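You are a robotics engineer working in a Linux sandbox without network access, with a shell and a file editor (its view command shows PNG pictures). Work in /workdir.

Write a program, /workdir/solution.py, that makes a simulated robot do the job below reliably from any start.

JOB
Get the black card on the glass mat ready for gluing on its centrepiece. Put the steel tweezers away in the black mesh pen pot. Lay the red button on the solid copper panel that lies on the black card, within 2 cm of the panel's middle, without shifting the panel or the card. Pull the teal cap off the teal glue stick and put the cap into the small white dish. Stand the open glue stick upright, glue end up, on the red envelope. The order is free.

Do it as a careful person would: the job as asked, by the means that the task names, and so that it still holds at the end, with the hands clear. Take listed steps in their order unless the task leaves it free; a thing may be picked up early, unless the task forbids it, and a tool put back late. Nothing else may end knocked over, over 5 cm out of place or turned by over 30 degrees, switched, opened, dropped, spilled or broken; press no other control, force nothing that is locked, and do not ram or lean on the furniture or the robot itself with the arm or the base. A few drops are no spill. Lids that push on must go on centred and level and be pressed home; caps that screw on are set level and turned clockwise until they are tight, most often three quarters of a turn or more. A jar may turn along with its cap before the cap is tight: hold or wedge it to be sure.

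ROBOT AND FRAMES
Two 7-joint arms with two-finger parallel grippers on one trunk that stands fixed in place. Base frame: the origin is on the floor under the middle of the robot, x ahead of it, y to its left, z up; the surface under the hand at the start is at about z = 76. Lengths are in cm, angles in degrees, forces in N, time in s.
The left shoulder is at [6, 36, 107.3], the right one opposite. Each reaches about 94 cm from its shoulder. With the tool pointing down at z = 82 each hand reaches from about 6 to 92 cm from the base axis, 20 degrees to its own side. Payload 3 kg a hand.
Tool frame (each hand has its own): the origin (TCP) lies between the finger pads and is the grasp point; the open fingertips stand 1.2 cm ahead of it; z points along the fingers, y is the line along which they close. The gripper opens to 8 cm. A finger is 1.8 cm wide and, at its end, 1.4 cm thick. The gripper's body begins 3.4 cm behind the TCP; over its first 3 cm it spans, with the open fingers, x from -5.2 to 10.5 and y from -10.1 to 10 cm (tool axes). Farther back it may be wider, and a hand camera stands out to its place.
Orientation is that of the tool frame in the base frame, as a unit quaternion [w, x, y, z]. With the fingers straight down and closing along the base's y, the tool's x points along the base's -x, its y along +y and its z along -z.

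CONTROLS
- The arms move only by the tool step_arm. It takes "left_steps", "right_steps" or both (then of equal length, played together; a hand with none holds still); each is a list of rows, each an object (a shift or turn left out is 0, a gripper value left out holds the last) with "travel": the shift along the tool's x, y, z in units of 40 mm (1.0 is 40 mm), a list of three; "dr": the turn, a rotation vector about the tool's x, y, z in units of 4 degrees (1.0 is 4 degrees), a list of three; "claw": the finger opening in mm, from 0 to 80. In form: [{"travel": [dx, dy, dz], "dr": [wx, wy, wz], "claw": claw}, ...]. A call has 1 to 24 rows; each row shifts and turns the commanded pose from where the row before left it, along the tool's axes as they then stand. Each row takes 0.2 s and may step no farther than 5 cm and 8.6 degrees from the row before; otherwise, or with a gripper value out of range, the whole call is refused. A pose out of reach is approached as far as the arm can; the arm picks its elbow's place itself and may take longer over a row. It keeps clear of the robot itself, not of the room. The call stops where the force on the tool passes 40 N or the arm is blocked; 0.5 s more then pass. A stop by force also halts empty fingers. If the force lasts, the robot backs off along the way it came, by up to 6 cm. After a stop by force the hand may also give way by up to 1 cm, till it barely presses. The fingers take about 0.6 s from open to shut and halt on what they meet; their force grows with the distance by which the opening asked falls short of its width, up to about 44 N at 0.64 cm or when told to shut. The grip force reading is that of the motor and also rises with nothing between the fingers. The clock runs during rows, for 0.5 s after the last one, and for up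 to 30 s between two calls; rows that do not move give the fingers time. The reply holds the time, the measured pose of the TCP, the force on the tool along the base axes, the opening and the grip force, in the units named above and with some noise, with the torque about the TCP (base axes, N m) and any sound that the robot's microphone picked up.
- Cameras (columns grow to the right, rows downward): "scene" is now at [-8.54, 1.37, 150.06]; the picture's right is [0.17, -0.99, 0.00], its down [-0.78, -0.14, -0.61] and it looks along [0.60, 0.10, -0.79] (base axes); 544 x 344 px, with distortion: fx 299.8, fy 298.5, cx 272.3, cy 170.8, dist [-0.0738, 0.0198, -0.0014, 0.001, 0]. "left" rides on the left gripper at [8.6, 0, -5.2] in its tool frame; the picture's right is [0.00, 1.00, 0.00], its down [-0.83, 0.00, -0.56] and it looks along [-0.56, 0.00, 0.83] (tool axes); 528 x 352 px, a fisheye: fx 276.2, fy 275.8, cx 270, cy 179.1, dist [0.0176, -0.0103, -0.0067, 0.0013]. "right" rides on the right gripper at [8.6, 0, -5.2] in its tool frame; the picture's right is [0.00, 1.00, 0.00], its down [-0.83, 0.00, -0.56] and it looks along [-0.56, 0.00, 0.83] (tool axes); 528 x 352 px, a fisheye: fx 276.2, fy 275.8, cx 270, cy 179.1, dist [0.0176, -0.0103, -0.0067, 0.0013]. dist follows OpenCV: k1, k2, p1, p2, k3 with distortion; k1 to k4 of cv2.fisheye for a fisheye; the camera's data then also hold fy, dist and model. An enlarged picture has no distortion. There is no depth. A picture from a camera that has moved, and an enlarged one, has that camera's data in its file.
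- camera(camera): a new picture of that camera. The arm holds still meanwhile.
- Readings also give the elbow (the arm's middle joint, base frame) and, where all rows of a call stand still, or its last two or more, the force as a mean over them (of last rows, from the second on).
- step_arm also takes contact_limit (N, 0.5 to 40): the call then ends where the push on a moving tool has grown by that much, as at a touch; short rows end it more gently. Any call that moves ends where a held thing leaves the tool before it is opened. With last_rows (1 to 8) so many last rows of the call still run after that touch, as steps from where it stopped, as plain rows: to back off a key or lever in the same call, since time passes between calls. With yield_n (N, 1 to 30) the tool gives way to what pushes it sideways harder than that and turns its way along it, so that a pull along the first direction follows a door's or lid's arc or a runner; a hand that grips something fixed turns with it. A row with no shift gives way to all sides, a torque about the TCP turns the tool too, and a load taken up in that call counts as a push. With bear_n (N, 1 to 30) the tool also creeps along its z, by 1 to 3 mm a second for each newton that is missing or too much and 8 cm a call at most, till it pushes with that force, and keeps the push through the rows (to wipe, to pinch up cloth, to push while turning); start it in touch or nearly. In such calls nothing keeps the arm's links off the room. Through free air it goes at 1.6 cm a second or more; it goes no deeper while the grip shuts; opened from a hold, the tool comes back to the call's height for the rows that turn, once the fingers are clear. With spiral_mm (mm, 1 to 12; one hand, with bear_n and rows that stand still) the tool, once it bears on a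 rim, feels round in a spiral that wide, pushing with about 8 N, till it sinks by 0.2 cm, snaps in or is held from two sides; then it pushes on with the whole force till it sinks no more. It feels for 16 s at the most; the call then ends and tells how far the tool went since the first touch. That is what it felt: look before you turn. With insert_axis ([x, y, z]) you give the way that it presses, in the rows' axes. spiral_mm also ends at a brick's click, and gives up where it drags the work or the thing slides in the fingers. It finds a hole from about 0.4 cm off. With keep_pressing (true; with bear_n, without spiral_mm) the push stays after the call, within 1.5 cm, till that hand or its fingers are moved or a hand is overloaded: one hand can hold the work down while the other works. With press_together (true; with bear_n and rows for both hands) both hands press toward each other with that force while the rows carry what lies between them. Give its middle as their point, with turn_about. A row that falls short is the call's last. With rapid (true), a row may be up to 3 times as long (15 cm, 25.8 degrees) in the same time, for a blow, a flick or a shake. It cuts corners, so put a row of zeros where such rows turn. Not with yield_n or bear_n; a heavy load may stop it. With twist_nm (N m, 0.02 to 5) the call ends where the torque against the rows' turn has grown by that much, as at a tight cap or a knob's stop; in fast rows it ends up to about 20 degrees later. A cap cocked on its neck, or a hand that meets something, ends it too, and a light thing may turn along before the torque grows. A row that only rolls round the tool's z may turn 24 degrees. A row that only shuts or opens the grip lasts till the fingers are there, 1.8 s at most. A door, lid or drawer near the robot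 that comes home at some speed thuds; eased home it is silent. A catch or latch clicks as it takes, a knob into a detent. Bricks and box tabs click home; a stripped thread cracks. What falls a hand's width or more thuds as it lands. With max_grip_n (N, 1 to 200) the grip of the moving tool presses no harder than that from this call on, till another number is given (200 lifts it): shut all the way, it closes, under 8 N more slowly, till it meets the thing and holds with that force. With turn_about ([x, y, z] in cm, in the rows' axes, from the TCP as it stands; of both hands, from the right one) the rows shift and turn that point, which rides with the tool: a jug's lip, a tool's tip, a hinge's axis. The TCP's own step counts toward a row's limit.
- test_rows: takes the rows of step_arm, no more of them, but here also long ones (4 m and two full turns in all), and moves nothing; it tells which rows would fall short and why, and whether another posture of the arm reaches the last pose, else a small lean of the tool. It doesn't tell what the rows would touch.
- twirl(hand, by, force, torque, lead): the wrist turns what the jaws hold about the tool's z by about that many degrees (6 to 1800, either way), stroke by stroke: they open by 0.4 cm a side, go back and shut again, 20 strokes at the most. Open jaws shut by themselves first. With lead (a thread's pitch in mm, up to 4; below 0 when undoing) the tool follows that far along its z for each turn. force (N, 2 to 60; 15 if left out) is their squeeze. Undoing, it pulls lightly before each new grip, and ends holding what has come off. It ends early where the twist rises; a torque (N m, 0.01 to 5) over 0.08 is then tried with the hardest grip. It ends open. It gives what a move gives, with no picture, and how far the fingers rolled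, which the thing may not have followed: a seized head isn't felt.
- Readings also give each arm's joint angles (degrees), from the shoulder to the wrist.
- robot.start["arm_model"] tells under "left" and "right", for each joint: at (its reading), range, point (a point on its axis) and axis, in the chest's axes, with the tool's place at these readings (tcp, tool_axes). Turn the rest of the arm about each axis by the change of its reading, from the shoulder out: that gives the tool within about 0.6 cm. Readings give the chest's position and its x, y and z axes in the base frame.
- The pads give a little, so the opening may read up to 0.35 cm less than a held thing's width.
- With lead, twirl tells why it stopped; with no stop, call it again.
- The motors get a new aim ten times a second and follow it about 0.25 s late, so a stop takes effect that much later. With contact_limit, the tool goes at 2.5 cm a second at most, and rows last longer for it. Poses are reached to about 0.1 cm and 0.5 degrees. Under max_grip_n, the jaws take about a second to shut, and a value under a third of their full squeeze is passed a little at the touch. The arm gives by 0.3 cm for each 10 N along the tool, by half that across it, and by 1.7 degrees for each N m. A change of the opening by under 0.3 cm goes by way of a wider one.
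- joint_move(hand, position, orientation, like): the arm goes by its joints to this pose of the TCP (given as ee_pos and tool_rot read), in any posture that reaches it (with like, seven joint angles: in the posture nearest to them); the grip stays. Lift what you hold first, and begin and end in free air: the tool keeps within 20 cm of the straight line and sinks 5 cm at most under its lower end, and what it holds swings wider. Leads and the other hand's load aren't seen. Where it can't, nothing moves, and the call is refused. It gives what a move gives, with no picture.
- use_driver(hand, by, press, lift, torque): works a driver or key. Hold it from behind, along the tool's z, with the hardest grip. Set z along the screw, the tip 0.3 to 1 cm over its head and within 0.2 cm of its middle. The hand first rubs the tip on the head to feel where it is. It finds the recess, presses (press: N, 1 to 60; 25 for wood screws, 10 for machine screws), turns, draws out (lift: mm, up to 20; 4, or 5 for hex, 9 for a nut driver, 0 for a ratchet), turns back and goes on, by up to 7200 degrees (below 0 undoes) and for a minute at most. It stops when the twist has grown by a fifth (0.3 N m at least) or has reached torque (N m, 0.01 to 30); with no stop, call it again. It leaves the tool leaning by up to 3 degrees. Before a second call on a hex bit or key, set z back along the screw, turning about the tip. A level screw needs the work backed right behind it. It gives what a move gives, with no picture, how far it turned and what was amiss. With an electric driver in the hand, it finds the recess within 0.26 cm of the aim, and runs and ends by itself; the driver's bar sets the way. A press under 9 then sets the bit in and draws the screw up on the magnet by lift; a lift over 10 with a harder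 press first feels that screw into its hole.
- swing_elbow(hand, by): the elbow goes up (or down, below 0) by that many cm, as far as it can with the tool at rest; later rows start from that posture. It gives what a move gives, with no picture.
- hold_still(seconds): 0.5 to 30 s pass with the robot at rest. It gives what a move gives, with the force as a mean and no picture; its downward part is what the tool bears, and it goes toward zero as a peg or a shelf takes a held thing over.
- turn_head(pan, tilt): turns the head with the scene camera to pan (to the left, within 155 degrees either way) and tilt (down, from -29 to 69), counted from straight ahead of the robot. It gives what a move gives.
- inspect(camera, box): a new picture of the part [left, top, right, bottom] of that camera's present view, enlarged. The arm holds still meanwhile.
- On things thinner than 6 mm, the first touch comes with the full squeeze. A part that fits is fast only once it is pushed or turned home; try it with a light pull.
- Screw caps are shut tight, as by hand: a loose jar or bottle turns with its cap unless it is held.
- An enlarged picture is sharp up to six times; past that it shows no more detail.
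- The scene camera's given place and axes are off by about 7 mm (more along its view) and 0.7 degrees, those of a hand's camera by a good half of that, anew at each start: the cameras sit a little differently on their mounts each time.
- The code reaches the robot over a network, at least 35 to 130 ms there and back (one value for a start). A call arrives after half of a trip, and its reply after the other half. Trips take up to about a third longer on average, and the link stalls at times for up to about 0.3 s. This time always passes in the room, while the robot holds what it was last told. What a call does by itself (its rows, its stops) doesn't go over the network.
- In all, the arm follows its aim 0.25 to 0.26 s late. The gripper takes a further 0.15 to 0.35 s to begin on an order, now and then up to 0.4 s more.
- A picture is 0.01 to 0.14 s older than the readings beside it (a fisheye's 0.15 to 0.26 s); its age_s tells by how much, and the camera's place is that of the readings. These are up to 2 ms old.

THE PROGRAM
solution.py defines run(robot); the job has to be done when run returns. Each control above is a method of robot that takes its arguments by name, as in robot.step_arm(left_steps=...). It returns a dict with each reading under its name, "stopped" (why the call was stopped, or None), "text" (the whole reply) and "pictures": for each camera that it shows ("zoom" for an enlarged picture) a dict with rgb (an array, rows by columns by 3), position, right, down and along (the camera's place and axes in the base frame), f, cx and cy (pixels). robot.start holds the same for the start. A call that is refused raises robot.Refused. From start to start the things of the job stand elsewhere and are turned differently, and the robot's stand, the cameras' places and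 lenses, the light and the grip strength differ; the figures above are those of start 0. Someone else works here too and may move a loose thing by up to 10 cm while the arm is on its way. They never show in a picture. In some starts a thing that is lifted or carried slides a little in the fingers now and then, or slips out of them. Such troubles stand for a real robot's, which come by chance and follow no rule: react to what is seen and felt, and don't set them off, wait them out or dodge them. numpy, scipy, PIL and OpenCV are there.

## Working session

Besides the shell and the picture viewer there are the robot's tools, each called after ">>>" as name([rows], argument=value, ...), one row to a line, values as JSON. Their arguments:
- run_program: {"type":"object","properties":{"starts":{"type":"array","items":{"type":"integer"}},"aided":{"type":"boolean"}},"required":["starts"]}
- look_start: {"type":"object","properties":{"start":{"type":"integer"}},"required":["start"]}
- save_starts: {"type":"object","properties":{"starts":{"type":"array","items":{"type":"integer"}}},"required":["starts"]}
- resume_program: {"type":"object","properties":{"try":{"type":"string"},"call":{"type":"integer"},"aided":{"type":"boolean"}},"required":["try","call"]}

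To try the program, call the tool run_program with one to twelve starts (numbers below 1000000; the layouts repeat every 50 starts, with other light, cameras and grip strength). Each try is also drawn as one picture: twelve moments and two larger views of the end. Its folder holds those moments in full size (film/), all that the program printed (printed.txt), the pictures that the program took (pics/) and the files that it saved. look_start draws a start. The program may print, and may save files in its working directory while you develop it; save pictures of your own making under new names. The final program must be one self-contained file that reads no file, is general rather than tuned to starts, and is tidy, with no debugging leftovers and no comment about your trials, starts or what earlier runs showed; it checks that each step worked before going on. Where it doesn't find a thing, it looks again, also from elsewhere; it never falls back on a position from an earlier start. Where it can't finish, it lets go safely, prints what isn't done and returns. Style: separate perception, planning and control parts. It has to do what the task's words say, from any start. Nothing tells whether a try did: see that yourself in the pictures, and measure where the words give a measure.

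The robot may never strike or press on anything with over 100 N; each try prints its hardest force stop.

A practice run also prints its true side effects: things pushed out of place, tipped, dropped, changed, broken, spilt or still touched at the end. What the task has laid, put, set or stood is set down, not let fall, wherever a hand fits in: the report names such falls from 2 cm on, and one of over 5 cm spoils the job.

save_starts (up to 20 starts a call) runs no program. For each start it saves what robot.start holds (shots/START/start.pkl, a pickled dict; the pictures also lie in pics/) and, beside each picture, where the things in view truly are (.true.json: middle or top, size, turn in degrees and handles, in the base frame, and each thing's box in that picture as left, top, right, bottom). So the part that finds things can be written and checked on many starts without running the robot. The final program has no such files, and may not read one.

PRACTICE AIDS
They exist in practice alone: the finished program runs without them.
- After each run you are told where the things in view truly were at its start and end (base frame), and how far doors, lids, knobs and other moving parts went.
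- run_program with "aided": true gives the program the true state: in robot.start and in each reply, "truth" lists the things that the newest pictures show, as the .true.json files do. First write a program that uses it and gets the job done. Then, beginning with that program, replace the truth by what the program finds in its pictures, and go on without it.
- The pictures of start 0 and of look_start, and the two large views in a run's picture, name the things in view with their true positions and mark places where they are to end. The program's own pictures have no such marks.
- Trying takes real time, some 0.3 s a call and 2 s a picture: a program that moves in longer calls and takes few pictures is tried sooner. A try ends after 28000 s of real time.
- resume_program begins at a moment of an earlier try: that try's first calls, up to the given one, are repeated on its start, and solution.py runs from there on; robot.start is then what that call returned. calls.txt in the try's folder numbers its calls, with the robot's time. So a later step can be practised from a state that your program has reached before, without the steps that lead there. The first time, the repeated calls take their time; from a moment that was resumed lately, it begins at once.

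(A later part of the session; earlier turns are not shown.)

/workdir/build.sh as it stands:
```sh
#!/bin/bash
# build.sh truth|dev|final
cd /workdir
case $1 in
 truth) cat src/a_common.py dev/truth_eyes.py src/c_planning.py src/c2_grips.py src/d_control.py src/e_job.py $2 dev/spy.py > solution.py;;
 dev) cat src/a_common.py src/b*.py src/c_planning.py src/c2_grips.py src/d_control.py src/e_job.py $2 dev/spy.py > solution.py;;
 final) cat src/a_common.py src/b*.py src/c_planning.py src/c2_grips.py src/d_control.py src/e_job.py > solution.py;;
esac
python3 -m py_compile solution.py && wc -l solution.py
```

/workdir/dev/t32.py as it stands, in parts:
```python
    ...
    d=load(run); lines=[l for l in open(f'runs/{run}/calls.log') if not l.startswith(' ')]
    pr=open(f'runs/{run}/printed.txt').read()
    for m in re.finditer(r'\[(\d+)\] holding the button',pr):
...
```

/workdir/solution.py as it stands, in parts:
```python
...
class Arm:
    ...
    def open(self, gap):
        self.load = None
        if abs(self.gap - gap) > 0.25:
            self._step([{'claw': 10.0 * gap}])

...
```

```bash
cd /workdir; grep -n -i -B4 -A4 "stop\|force" runs/030_start279/calls.log | cut -c1-220 | head -50; grep -n -i "stop" runs/030_start279/calls.txt | cut -c1-250 | head
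```

```text
41-     locate black 7.4 1 [33.32  2.37 76.  ] 0.43 / 0.50
42-     locate teal 5.0 1 None 0.00 / 0.48
43-     locate scarlet 1.1 1 [24.67 -1.43 76.  ] 1.00 / 0.62
44-27 t=75.7 step_arm _run_code>work>pick>creep right [24.65, -1.41, 77.87] gap 4.21 F [0.5, -0.4, -0.1] J [35, 18, 20, 154, -33, 11, 26]  
45:28 t=78.0 step_arm work>pick>feel_down>creep right [24.7, -1.3, 77.22] gap 4.21 F [-0.1, 0.3, -0.9] J [36, 19, 18, 153, -34, 10, 27] stopped in row 9 (right hand): the force on the tool passed its limit at 40 N (the r
46-29 t=79.7 step_arm _run_code>work>pick>grip right [24.68, -1.29, 77.22] gap 2.03 F [-0.2, -0.6, 0.4] J [36, 19, 18, 153, -35, 10, 27]  
47-30 t=81.1 step_arm work>pick>retreat>move right [24.55, -1.28, 80.7] gap 2.03 F [-0.3, 0.7, 0.1] J [28, 12, 29, 156, -24, 15, 19]  
48-31 t=86.9 step_arm put_in_place>home_in>go_to>move right [53.54, 14.46, 80.81] gap 2.03 F [-0.1, 0.6, -0.3] J [25, 49, 25, 91, -26, 46, -28]  
49-32 t=86.9 camera home_in>look_again>close_look>take | button in right: off [ 0.23 -0.05  0.01] tilt 1
--
55-     locate black 7.4 1 [45.07 13.37 76.5 ] 0.28 / 0.50
56-     locate teal 5.0 1 None 0.00 / 0.48
57-     locate copper 7.0 18 [53.72 14.62 76.6 ] 0.84 / 0.60
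58-35 t=91.8 step_arm carry_on>put_in_place>set_down>creep right [53.74, 14.73, 78.91] gap 2.03 F [-0.1, 0.1, 0.9] J [26, 51, 24, 89, -27, 45, -28]  
59:36 t=95.0 step_arm put_in_place>set_down>feel_down>creep right [53.77, 14.72, 77.83] gap 2.03 F [0.2, 0.2, 0.1] J [27, 52, 24, 89, -28, 45, -28] stopped in row 13 (right hand): the force on the tool changed by as much
60-37 t=95.7 step_arm carry_on>put_in_place>set_down>move right [53.72, 14.83, 78.01] gap 2.03 F [-0.3, 0.3, -0.4] J [27, 52, 24, 89, -27, 45, -28]  
61-38 t=96.9 step_arm put_in_place>set_down>back_off>open right [53.72, 14.83, 78.03] gap 3.84 F [0.6, -0.3, 0.4] J [27, 52, 24, 89, -27, 45, -28]  
62-39 t=99.4 step_arm set_down>back_off>retreat>move right [53.7, 14.64, 89.88] gap 3.84 F [0.1, -1.0, 0.4] J [24, 40, 28, 91, -22, 54, -31]  
63-40 t=99.4 camera set_down>look_again>close_look>take
--
75-     locate black 7.4 1 None 0.00 / 0.50
76-     locate teal 5.0 1 None 0.00 / 0.48
77-     locate steel 7.0 60 [71.68 -7.11 76.78] 0.80 / 0.60
78-46 t=119.9 step_arm _run_code>work>pick>creep right [71.49, -6.9, 78.21] gap 3.43 F [0.7, -0.6, 0.3] J [11, 54, 16, 83, -17, 47, -25]  
79:47 t=121.9 step_arm work>pick>feel_down>creep right [71.59, -6.99, 77.76] gap 3.43 F [0.2, 0.3, -0.6] J [11, 54, 16, 82, -18, 46, -25] stopped in row 7 (right hand): the force on the tool changed by as much as was ask
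80-48 t=123.1 step_arm _run_code>work>pick>grip right [71.6, -6.99, 77.76] gap 1.17 F [0.5, -0.5, -0.1] J [11, 54, 16, 82, -18, 46, -25]  
81-49 t=124.9 step_arm work>pick>retreat>move right [71.5, -7.18, 85.45] gap 1.17 F [0.4, -0.1, -0.2] J [10, 46, 18, 85, -16, 52, -26]  
82-50 t=132.6 step_arm hand_over_tweezers>meet>go_to>move right [51.97, -0.48, 86.16] gap 1.16 F [-0.1, 0.7, -0.5] J [-21, 36, 53, 132, -3, 12, -64]  
83-51 t=134.0 step_arm carry_on>hand_over_tweezers>meet>open left [35.99, 54.01, 100.01] gap 3.41 F [0.1, -0.6, 0.1] J [-24, -30, -7, 160, -5, 51, -28]  
--
103-70 t=170.7 step_arm carry_on>put_in_place>home_in>creep left [36.46, 3.1, 89.23] gap 0.9 F [-0.5, 0.5, 0.1] J [23, 2, 24, 147, -1, 31, -42]  
104-71 t=170.7 camera home_in>look_again>close_look>take | tweezers in left: off [-0.13 -0.03 -0.06] tilt 90
105-     locate black 7.4 1 [34.12  2.97 76.  ] 0.72 / 0.50
106-72 t=172.7 step_arm carry_on>put_in_place>set_down>creep left [36.42, 2.94, 88.52] gap 0.9 F [0.0, -0.5, -0.7] J [23, 3, 24, 147, -2, 30, -41]  
107:73 t=175.8 step_arm put_in_place>set_down>feel_down>creep left [36.62, 2.95, 87.44] gap 0.9 F [-1.3, -0.4, -0.7] J [23, 5, 24, 147, -4, 28, -40] stopped in row 13 (left hand): the force on the tool changed by as much
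108-74 t=177.2 step_arm put_in_place>set_down>back_off>open left [36.66, 2.96, 87.44] gap 1.91 F [0.5, 0.1, -0.9] J [23, 5, 24, 147, -4, 28, -40]  
109-75 t=179.7 step_arm set_down>back_off>retreat>move left [36.54, 2.89, 99.6] gap 1.91 F [0.1, 0.7, -0.3] J [24, -12, 23, 143, 7, 48, -48]  
110-76 t=179.7 camera set_down>look_again>close_look>take
111-     locate black 7.4 1 [34.22  3.12 76.  ] 0.77 / 0.50
--
145-102 t=238.1 camera home_in>look_again>close_look>take | stick in left: off [-0.17 -0.03 -0.17] tilt 0 | cap in right: off [ 0.14 -0.01  0.1 ] tilt 0
146-     locate black 7.4 1 [34.12  3.47 76.  ] 0.70 / 0.50
147-     locate red 9.9 18 [24.94 22.97 76.  ] 0.83 / 0.62
148-103 t=240.8 step_arm carry_on>put_in_place>set_down>creep left [24.94, 23.16, 81.28] gap 2.36 F [0.1, -0.1, -0.2] J [2, 22, 4, 150, 34, 75, 6]  
149:104 t=243.5 step_arm put_in_place>set_down>feel_down>creep left [25.0, 23.17, 80.54] gap 2.36 F [0.0, 1.0, -0.8] J [2, 24, 4, 150, 34, 75, 5] stopped in row 10 (left hand): the force on the tool changed by as much as
150-105 t=244.4 step_arm put_in_place>set_down>back_off>open left [25.0, 23.17, 80.54] gap 4.18 F [0.6, -0.5, 0.0] J [2, 24, 4, 150, 34, 75, 5]  
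151-106 t=246.9 step_arm set_down>back_off>retreat>move left [29.23, 25.55, 89.2] gap 4.18 F [0.2, 0.3, -1.5] J [0, 11, 2, 146, 29, 89, 11]  
152-107 t=246.9 camera set_down>look_again>close_look>take | cap in right: off [ 0.14 -0.02  0.1 ] tilt 0
153-     locate black 7.4 1 [34.27  3.52 76.  ] 0.81 / 0.50
--
```

```bash
cd /workdir; cat dev/spy.py; cat dev/drops.py
```

```text
# ---- dev: log every call
import pickle, time, traceback
np.set_printoptions(precision=2,suppress=True,linewidth=200)
_NAMES={'button':'button','tweezers':'steel craft tweezers','pot':'pen pot','stick':'glue stick','cap':'glue stick cap','dish':'small dish','panel':'copper spacer panel','envelope':'red envelope'}
class Spy:
    def __init__(s,robot):
        s.r=robot; s.start=robot.start; s.Refused=robot.Refused; s.n=0; s.log=open('calls.log','w'); s.shots=[]; s.job=None; s.state=dict(robot.start); s.seen={}; s.t0=time.process_time()
    def __getattr__(s,name):
        f=getattr(s.r,name)
        def g(**kw):
            s.n+=1
            try: rep=f(**kw)
            except s.Refused as e:
                s.log.write(f'{s.n} {name} REFUSED {e}\n'); print(f'[{s.n}] REFUSED {name} {e}'); raise
            s.state.update(rep)
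            who=kw.get('hand') or ('left' if 'left_steps' in kw else 'right' if 'right_steps' in kw else None)
            stack=[fr.name for fr in traceback.extract_stack()[:-1] if fr.name not in ('<module>','run','_step','_run','<lambda>')][-4:]
            line=f'{s.n} t={s.state["time_s"]} {name} {">".join(stack)}'
            if who: line+=f' {who} {rep[who+"_ee_pos"]} gap {rep[who+"_finger_gap"]} F {rep[who+"_contact_force"]} J {[round(j) for j in rep[who+"_joint angles"]]} {rep["stopped"] or ""} {rep.get("heard","")}'
            T={t['name']:t for t in rep.get('truth',[])} if rep.get('pictures') else {}
            if rep.get('heard') and rep['heard']!='pop': print(f'[{s.n}] heard {rep["heard"]}')
            if rep.get('pictures'):
                loads={a.side:(a.load.name,a.load.pose.copy(),a.load.capped) for a in s.job.arms if a.load} if s.job else {}
                s.shots.append(dict(n=s.n,kw=kw,stack=stack,pictures=rep['pictures'],truth=T,loads=loads,state={k:v for k,v in s.state.items() if k not in('pictures','truth','text','arm_model')}))
                for side,(nm,pose,_) in loads.items():
                    t=T.get(_NAMES[nm])
                    if t:
                        tool=read_pose(s.state,side); mid=pose[:3,3]+pose[:3,2]*{'stick':4.35,'button':0.2}.get(nm,0)
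                        err=(inverse(tool)@np.r_[t['centre'],1])[:3]-mid
                        line+=f' | {nm} in {side}: off {err} tilt {t["tilt"]}'
                        if np.abs(err).max()>0.4: print(f'[{s.n}] ~~ {nm} in {side} off {err} tilt {t["tilt"]}')
                for nm,t in T.items():
                    if nm in s.seen and np.linalg.norm(np.array(t['centre'])-s.seen[nm])>0.25 and nm not in [_NAMES[k] for k in ('button','tweezers','stick','cap')]+['tweezer leg'] and 'gel pen' not in nm and 'copper o' not in nm and 'chip' not in nm: print(f'[{s.n}] ~~ {nm} moved {s.seen[nm]} -> {t["centre"]}')
                    s.seen[nm]=np.array(t['centre'])
            s.log.write(line+'\n'); s.log.flush()
            return rep
        return g
def _watch(spy):
    # compares what the eyes report with the truth
    def truth_of(): 
        T={}
        for sh in spy.shots: T.update(sh['truth'])
        return T
    def report(kind,found):
        T=truth_of(); out=[]
        for n,th in found.items():
            t=T.get(_NAMES.get(n))
            if t is None: continue
            mid=th.at+th.pose[:3,2]*(4.35 if n=='stick' else 0); e=level_distance(mid,t['centre'])
            if e>0.5 and (n!='tweezers' or th.upright): out.append(f'{n} seen {mid} true {t["centre"]}')
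            if n=='tweezers' and th.upright and th.pose[:3,0]@heading(t['yaw']+180.)<0.995: out.append(f'tweezers turn off {th.pose[:3,0]} yaw {t["yaw"]}')
        if out: print(f'[{spy.n}] ~~ {kind}:','; '.join(out))
        return found
    s0,c0,l0=Eyes.survey,Eyes.close_look,locate
    Eyes.survey=lambda s,*a: report('survey',s0(s,*a)); Eyes.close_look=lambda s,*a: report('look',c0(s,*a))
    def loc(views,shape,*a):
        r=l0(views,shape,*a); spy.log.write(f'     locate {shape.colour} {round(shape.reach,1)} {len(shape.yaws)} {None if r[0] is None else r[0][:3,3]} {r[1]:.2f} / {shape.enough:.2f}\n'); return r
    globals()['locate']=loc
def run(robot):
    global say
    spy=Spy(robot)
    if 'locate' in globals(): _watch(spy)
    say=lambda text: print(f'[{spy.n}] {text}')
    try:
        spy.job=job=Job(spy); job.work(); job.finish()
    finally:
        for sh in spy.shots:
            for p in sh['pictures'].values(): p['rgb']=cv2.imencode('.png',p['rgb'])[1]
        pickle.dump(dict(shots=spy.shots,arm_model=robot.start.get('arm_model')),open('shots.pkl','wb'))
        print('cpu',round(time.process_time()-spy.t0,1))

# ---- dev: forced slips, one per thing at a chance moment of its way
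import os
_rng=np.random.default_rng(int.from_bytes(os.urandom(4),'little'))
_plan={}
def _slip(arm):
    print('!! forced slip of',arm.load.name,'capped' if arm.load.capped else '',arm.held().at.round(1))
    arm.robot.step_arm(**{arm.side+'_steps':[{'claw':10*(arm.gap+1.5)}]})
    rep=arm.robot.step_arm(**{arm.side+'_steps':[{'claw':0.0}]}); arm.readings.update(rep); arm.aim=arm.pose; arm.check_load()
_step0,_swing0=Arm._step,Arm.swing
def _due(arm):
    if arm.load is None or arm.load.name not in DROP or _plan.get(arm.load.name): return False
    if all(a.load and a.load.name==arm.load.name for a in _ARMS): return False
    return _rng.random()<DROP[arm.load.name]
def _step(s,rows,**o):
    if len(rows)>4 and not o and _due(s):
        _plan[s.load.name]=True; _step0(s,rows[:_rng.integers(len(rows)//3,len(rows))+1]); _slip(s)
    return _step0(s,rows,**o)
def _swing(s,p):
    r=_swing0(s,p)
    if _due(s): _plan[s.load.name]=True; _slip(s)
    return r
_ARMS=[]; _init0=Arm.__init__
def _init(s,*a): _init0(s,*a); _ARMS.append(s)
Arm._step,Arm.swing,Arm.__init__=_step,_swing,_init
DROP={'button':0.6,'tweezers':0.4,'stick':0.4,'cap':0.5}
```

```bash
cd /workdir; grep -h "passed its limit" runs/*/calls.log | cut -c1-420; echo; grep -c feel_down runs/*/calls.log | awk -F: '{s+=$2} END {print s, "feel_down calls"}'; sed -n 33,44p runs/030_start279/calls.log | cut -c1-200; grep -h "feel_down" runs/030*/calls.log | cut -c60-420 | head -12
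```

```text
28 t=78.0 step_arm work>pick>feel_down>creep right [24.7, -1.3, 77.22] gap 4.21 F [-0.1, 0.3, -0.9] J [36, 19, 18, 153, -34, 10, 27] stopped in row 9 (right hand): the force on the tool passed its limit at 40 N (the readings are from after the stop); the commanded pose is now the measured one 

383 feel_down calls
22 t=63.1 step_arm work>pick>home_in>open right [45.99, -8.03, 98.97] gap 4.21 F [0.9, 0.1, -0.2] J [28, -4, 6, 136, 1, 48, -145]  
23 t=67.2 joint_move swing>travel><genexpr>>swing right [24.51, -1.66, 91.15] gap 4.21 F [0.9, 0.8, 0.2] J [27, -12, 37, 157, 14, 33, -8]  
24 t=67.2 camera home_in>look_again>close_look>take
     locate black 7.4 1 [33.97  2.87 76.  ] 0.73 / 0.50
     locate teal 5.0 1 [ 40.12 -13.08  76.  ] 0.64 / 0.48
     locate scarlet 1.1 1 [24.67 -1.58 76.  ] 1.03 / 0.62
25 t=73.1 step_arm work>pick>home_in>creep right [24.69, -1.49, 80.54] gap 4.21 F [0.4, 0.4, 0.3] J [28, 13, 28, 156, -24, 14, 19]  
26 t=73.1 camera home_in>look_again>close_look>take
     locate black 7.4 1 [33.32  2.37 76.  ] 0.43 / 0.50
     locate teal 5.0 1 None 0.00 / 0.48
     locate scarlet 1.1 1 [24.67 -1.43 76.  ] 1.00 / 0.62
27 t=75.7 step_arm _run_code>work>pick>creep right [24.65, -1.41, 77.87] gap 4.21 F [0.5, -0.4, -0.1] J [35, 18, 20, 154, -33, 11, 26]  
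-6.33, 77.33] gap 4.17 F [-1.1, 0.1, 1.0] J [21, 22, 19, 149, -5, 12, -92] stopped in row 10 (right hand): the force on the tool changed by as much as was asked; the commanded pose now lies on the row's line, as far along as the tool got 
ght [58.71, 19.49, 77.9] gap 2.0 F [0.3, -0.7, -0.6] J [39, 60, 10, 71, -8, 44, -26] stopped in row 11 (right hand): the force on the tool changed by as much as was asked; the commanded pose now lies on the row's line, as far along as the tool got 
 -2.46, 77.71] gap 3.41 F [-0.5, 0.1, 0.3] J [23, 68, 5, 54, -5, 58, -31] stopped in row 8 (right hand): the force on the tool changed by as much as was asked; the commanded pose now lies on the row's line, as far along as the tool got 
eft [29.19, -5.09, 87.5] gap 0.88 F [0.1, 0.1, 0.5] J [36, 8, 24, 143, -7, 30, -39] stopped in row 12 (left hand): the force on the tool changed by as much as was asked; the commanded pose now lies on the row's line, as far along as the tool got 
left [40.66, 32.3, 80.53] gap 2.38 F [0.3, 0.4, 1.1] J [-14, 29, -5, 138, 55, 80, 10] stopped in row 12 (left hand): the force on the tool changed by as much as was asked; the commanded pose now lies on the row's line, as far along as the tool got 
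right [55.93, -5.7, 79.4] gap 2.33 F [-0.7, 0.3, 0.1] J [12, 39, 9, 110, 50, 54, 42] stopped in row 10 (right hand): the force on the tool changed by as much as was asked; the commanded pose now lies on the row's line, as far along as the tool got 
-5.83, 77.23] gap 4.2 F [0.3, -1.0, 0.0] J [33, 22, 7, 145, -12, 13, -24] stopped in row 9 (right hand): the force on the tool changed by as much as was asked; the commanded pose now lies on the row's line, as far along as the tool got 
ght [58.82, 9.45, 77.85] gap 2.02 F [0.4, 0.5, -0.5] J [31, 50, 12, 89, -13, 42, -42] stopped in row 11 (right hand): the force on the tool changed by as much as was asked; the commanded pose now lies on the row's line, as far along as the tool got 
 -12.17, 77.75] gap 3.41 F [-1.4, -0.5, 0.9] J [15, 58, 5, 72, -5, 50, -37] stopped in row 8 (right hand): the force on the tool changed by as much as was asked; the commanded pose now lies on the row's line, as far along as the tool got 
eft [34.21, 2.95, 87.49] gap 0.86 F [0.3, -0.6, 0.4] J [17, 3, 32, 150, -3, 28, -8] stopped in row 12 (left hand): the force on the tool changed by as much as was asked; the commanded pose now lies on the row's line, as far along as the tool got 
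left [38.74, 25.12, 80.52] gap 2.39 F [0.2, 0.2, 0.4] J [-7, 29, 0, 137, 50, 78, 12] stopped in row 11 (left hand): the force on the tool changed by as much as was asked; the commanded pose now lies on the row's line, as far along as the tool got 
right [60.84, -14.12, 79.35] gap 2.44 F [-0.7, 0.1, 1.3] J [8, 35, 6, 117, 71, 43, 42] stopped in row 11 (right hand): the force on the tool changed by as much as was asked; the commanded pose now lies on the row's line, as far along as the tool got 
```

```bash
cd /workdir; for r in runs/0*; do if [ -f $r/printed.txt ] && ! grep -q "forced slip" $r/printed.txt; then grep -H "setback\|nowhere\|NOT done\|anew" $r/printed.txt | sed 's#runs/##; s#/printed.txt##' | cut -c1-130 | head -4; fi; done | tail -60; ls -d runs/*start* | wc -l
```

```text
008_start0:[27] setback: no clear way for the right arm
009_start0:[30] setback: the button slipped out of the right hand
009_start3:[21] things have changed on the way to the button; planning anew
010_start12:[19] setback: no way to reach it clear of other things
010_start12:[19] setback: no way to reach it clear of other things
010_start12:[19] setback: no way to reach it clear of other things
010_start12:[19] setback: no way to reach it clear of other things
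010_start21:[25] things have changed on the way to the button; planning anew
010_start21:[115] setback: the left hand did not get there (None)
010_start21:[117] setback: the left hand did not get there (None)
010_start21:[119] setback: the left hand did not get there (None)
010_start28:[25] things have changed on the way to the button; planning anew
010_start4:[47] things have changed on the way to the tweezers; planning anew
011_start12:[24] setback: the right arm found no way
011_start21:[108] setback: the left arm found no way
012_start0:[111] setback: no way to reach it clear of other things
012_start0:[111] setback: no way to reach it clear of other things
012_start0:[111] setback: no way to reach it clear of other things
012_start0:[111] setback: no way to reach it clear of other things
012_start5:[31] setback: missed the button
012_start5:[33] things have changed on the way to the button; planning anew
012_start5:[102] setback: the stick slipped out of the right hand
017_start64:[68] setback: no way to reach it clear of other things
017_start64:[68] setback: no way to reach it clear of other things
017_start64:[68] setback: no way to reach it clear of other things
017_start64:[68] setback: no way to reach it clear of other things
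017_start69:[49] things have changed on the way to the tweezers; planning anew
018_start64:[33] setback: the button slipped out of the fingers
018_start64:[85] things have changed on the way to the tweezers; planning anew
018_start70:[49] things have changed on the way to the tweezers; planning anew
018_start70:[123] things have changed on the way to the dish; planning anew
018_start74:[26] things have changed on the way to the button; planning anew
018_start78:[48] things have changed on the way to the tweezers; planning anew
023_start104:[55] things have changed on the way to the tweezers; planning anew
023_start162:[75] things have changed on the way to the pot; planning anew
030_start369:[48] things have changed on the way to the tweezers; planning anew
76
```

```bash
cd /workdir; ./build.sh final; cat > dev/lint.py <<'E'
import ast,re,collections
src=open('/workdir/solution.py').read(); t=ast.parse(src)
words=collections.Counter(re.findall(r'[A-Za-z_]\w*',src))
defs=set()
for n in ast.walk(t):
    if isinstance(n,(ast.FunctionDef,ast.ClassDef)): defs.add(n.name)
    elif isinstance(n,ast.Name) and isinstance(n.ctx,ast.Store): defs.add(n.id)
    elif isinstance(n,ast.Attribute) and isinstance(n.ctx,ast.Store): defs.add(n.attr)
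    elif isinstance(n,ast.alias): defs.add((n.asname or n.name).split('.')[0])
print('used once:',[d for d in defs if words[d]==1])
for f in ast.walk(t):
    if isinstance(f,ast.FunctionDef):
        st={n.id for n in ast.walk(f) if isinstance(n,ast.Name) and isinstance(n.ctx,ast.Store)}|{a.arg for a in f.args.args}
        ld={n.id for n in ast.walk(f) if isinstance(n,ast.Name) and isinstance(n.ctx,ast.Load)}
        u=st-ld-{'_','self'}
        if u: print('unused in',f.name,u)
L=src.split('\n'); print(len(L),'lines; >120:',sum(len(l)>120 for l in L),'>130:',sum(len(l)>130 for l in L))
E
python3 dev/lint.py; awk 'length>120 {print FILENAME":"FNR": "$0}' src/*.py
```

```text
1971 solution.py
used once: ['PEN_CAP_LENGTH', 'CARD_SIZE']
1972 lines; >120: 36 >130: 10
src/a_common.py:73:             return np.array([[x, 0, 0, np.interp(x, [-6, -2, 1, 6], [0.1, 0.6, 0.65, 0.4])] for x in np.linspace(-5.9, 5.6, 13)])
src/b2_search.py:14:     rest: np.ndarray = field(default_factory=lambda: np.eye(4))  # its pose on a surface; its first patch lies over the origin
src/b2_search.py:29:     return np.stack(np.broadcast_arrays(np.arange(x0, x1, spacing), np.arange(y0, y1, spacing)[:, None], height), -1).copy()
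src/b2_search.py:63:             sightings.append((view.sample(view.colours[colour], pixels), view.sample(view.open, pixels), view.trust(places[:, 0])))
src/b2_search.py:128:     shown = pooled([(view.sample(view.colours[colour], pixels)[..., None], view.sample(view.open, pixels)[..., None], view.trust(keys))
src/b3_shapes.py:30:     top = mirrored((-5.8, 0.06, -0.1), (-2, 0.4, 0.2), (0.6, 0.62, 0.25), (3, 0.52, 0.1), (5.6, 0.42, -0.1), (6, 0.22, -0.15))
src/b3_shapes.py:33:     around = mirrored((-3.5, 0.9, 0), (-2, 1.2, 0), (0, 1.4, 0), (2, 1.4, 0), (4, 1.2, 0), (5.5, 1.1, 0), (6.6, 0.2, -0.2))
src/b3_shapes.py:36:     patches = [('steel', body, 1), ('steel', legs, 1), ('steel', around, -1.3), ('steel', handle, 1), ('steel', beside_point, -0.8)]
src/b3_shapes.py:48:         patches = [('teal', rings((1.05, 6.1)), 1), ('white', rings((0.5, 8.4), count=6), 1), label, ('teal', rings((2.3, 5.0)), -1)]
src/b3_shapes.py:55:     beyond = [('teal', rod((0, -0.6, z), (0, 0.6, z), 3), -1) for z in (shape.hull[:, 2].min() - 1.5, shape.hull[:, 2].max() + 1.5)]
src/b3_shapes.py:63:     return Shape(border(size, 0, 100), colour, [(colour, inside, 1), surround], spacing, enough, range(0, 180, 10), shift(rest * Z))
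src/b3_shapes.py:71:                   [('white', rings((3.0, DISH_HEIGHT), (4.7, DISH_HEIGHT)), 1), ('white', rings((6.4, DISH_HEIGHT), count=24), -0.7)], 0.8, 0.58),
src/b3_shapes.py:73:                  [('black', rings((1.8, POT_FLOOR), (3.1, POT_FLOOR)), 1), ('black', rings((3.85, POT_HEIGHT - 0.15), count=24), 1),
src/b3_shapes.py:92:                 (colour, rings((1.2, PEN_LENGTH - 1), (1.2, PEN_LENGTH - 3), count=6), -0.7)] for colour in ('red', 'yellow')]
src/b4_calibration.py:43:             window = second[0][row - half - reach:row + half + reach + 1, column - half - reach:column + half + reach + 1]
src/b4_calibration.py:68:                 sightings.append((a, a.bearings(a.project(in_a)), b, b.bearings(b.project(in_b)), levels[rows, columns]))
src/b4_calibration.py:72:             gaps = [hit_level(a.given @ mounts[a.camera], in_a, heights) - hit_level(b.given @ mounts[b.camera], in_b, heights)
src/c2_grips.py:64:         return [from_above(shift(thing.at + 0.7 * Z) @ turn(Z, yaw) @ POINTING_DOWN @ turn(Y, lean), abs(lean - 25) / 30)
src/c2_grips.py:66:     grip = side_grip(CAP_GRIP_PITCH, CAP_GRIP_HEIGHT) if thing.capped else side_grip(BODY_GRIP_PITCH + 4, BODY_GRIP_HEIGHT)
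src/c2_grips.py:102:     make = {'button': button_grips, 'tweezers': tweezers_grips}.get(thing.name, standing_grips if thing.upright else lying_grips)
src/c2_grips.py:103:     return [replace(reach, cost=reach.cost + 3 * over_ledge(reach.poses[-1], opening, thing, mat)) for reach in make(thing)]
src/c2_grips.py:128:         turns += [(turn(unit(np.cross(outward, Z)), tilt), tilt / 5) for tilt in ((0, 8, 16) if load.name == 'cap' else (0,))]
src/c2_grips.py:162:     spots = np.array([[x - DESK_EDGE + inward, y + across, DESK] for inward in (12, 16, 20) for across in range(-32, 33, 4)])
src/c2_grips.py:172:     """Ways to set the load on a bare place. A round thing is laid so that an arm in one of the rooms can stand it up."""
src/c2_grips.py:175:     regrips = [replace(min(lying_grips(thing), key=lambda grip: grip.cost), tag=i) for i, thing in laid.items() if not thing.upright]
src/c2_grips.py:183:     """Ways to lower the tweezers point first onto the pot's floor, well clear of pens and wall, the fingers over the rim."""
src/c2_grips.py:209:     return min(np.linalg.norm(np.maximum(0, np.maximum(low - points, points - high)), axis=1).min() for low, high in HAND_BOXES)
src/c2_grips.py:225:     clear = [(grip, cost) for grip, cost in grips if min(hands_clearance(holder, backed(grip, back)) for back in (0, 2, 4, 6)) > 1.0]
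src/c_planning.py:100:             change = np.degrees(ease + (jacobian_t @ np.linalg.solve(jacobian @ jacobian_t + 1e-4 * np.eye(6), wanted))[..., 0])
src/c_planning.py:106:         seeds = np.array([[20, 15, 10, 115, roll, 60, twist] for roll in (-90, 0, 90) for twist in (-150, -45, 60)], float)
src/c_planning.py:107:         postures, reached = self.converge(np.tile(seeds, (len(goals), 1)), np.repeat(goals, len(seeds), 0), 32, relax=0.3)
src/c_planning.py:202:             gaps = np.linalg.norm(mine[:, :, None] - self.other[:, :3], axis=-1) - mine_radii[:, None] - self.other[:, 3]
src/e_job.py:31:     return level_distance(thing.at, place.at) < {'button': 1.5, 'tweezers': POT_RADIUS, 'cap': DISH_RADIUS - CAP_RADIUS}[name]
src/e_job.py:156:             stick = found.get('stick') or next((arm.load for arm in self.arms if arm.load and arm.load.name == 'stick'), None)
src/e_job.py:190:                 doubtful = not seen and attempt < 2  # the fingers may hide it from near by, if it is there each time from afar
src/e_job.py:354:             self.things['tweezers'] = replace(thing, pose=lifted(thing.pose, pot.at[2] + TWEEZERS_LENGTH / 2 - thing.at[2]))
```

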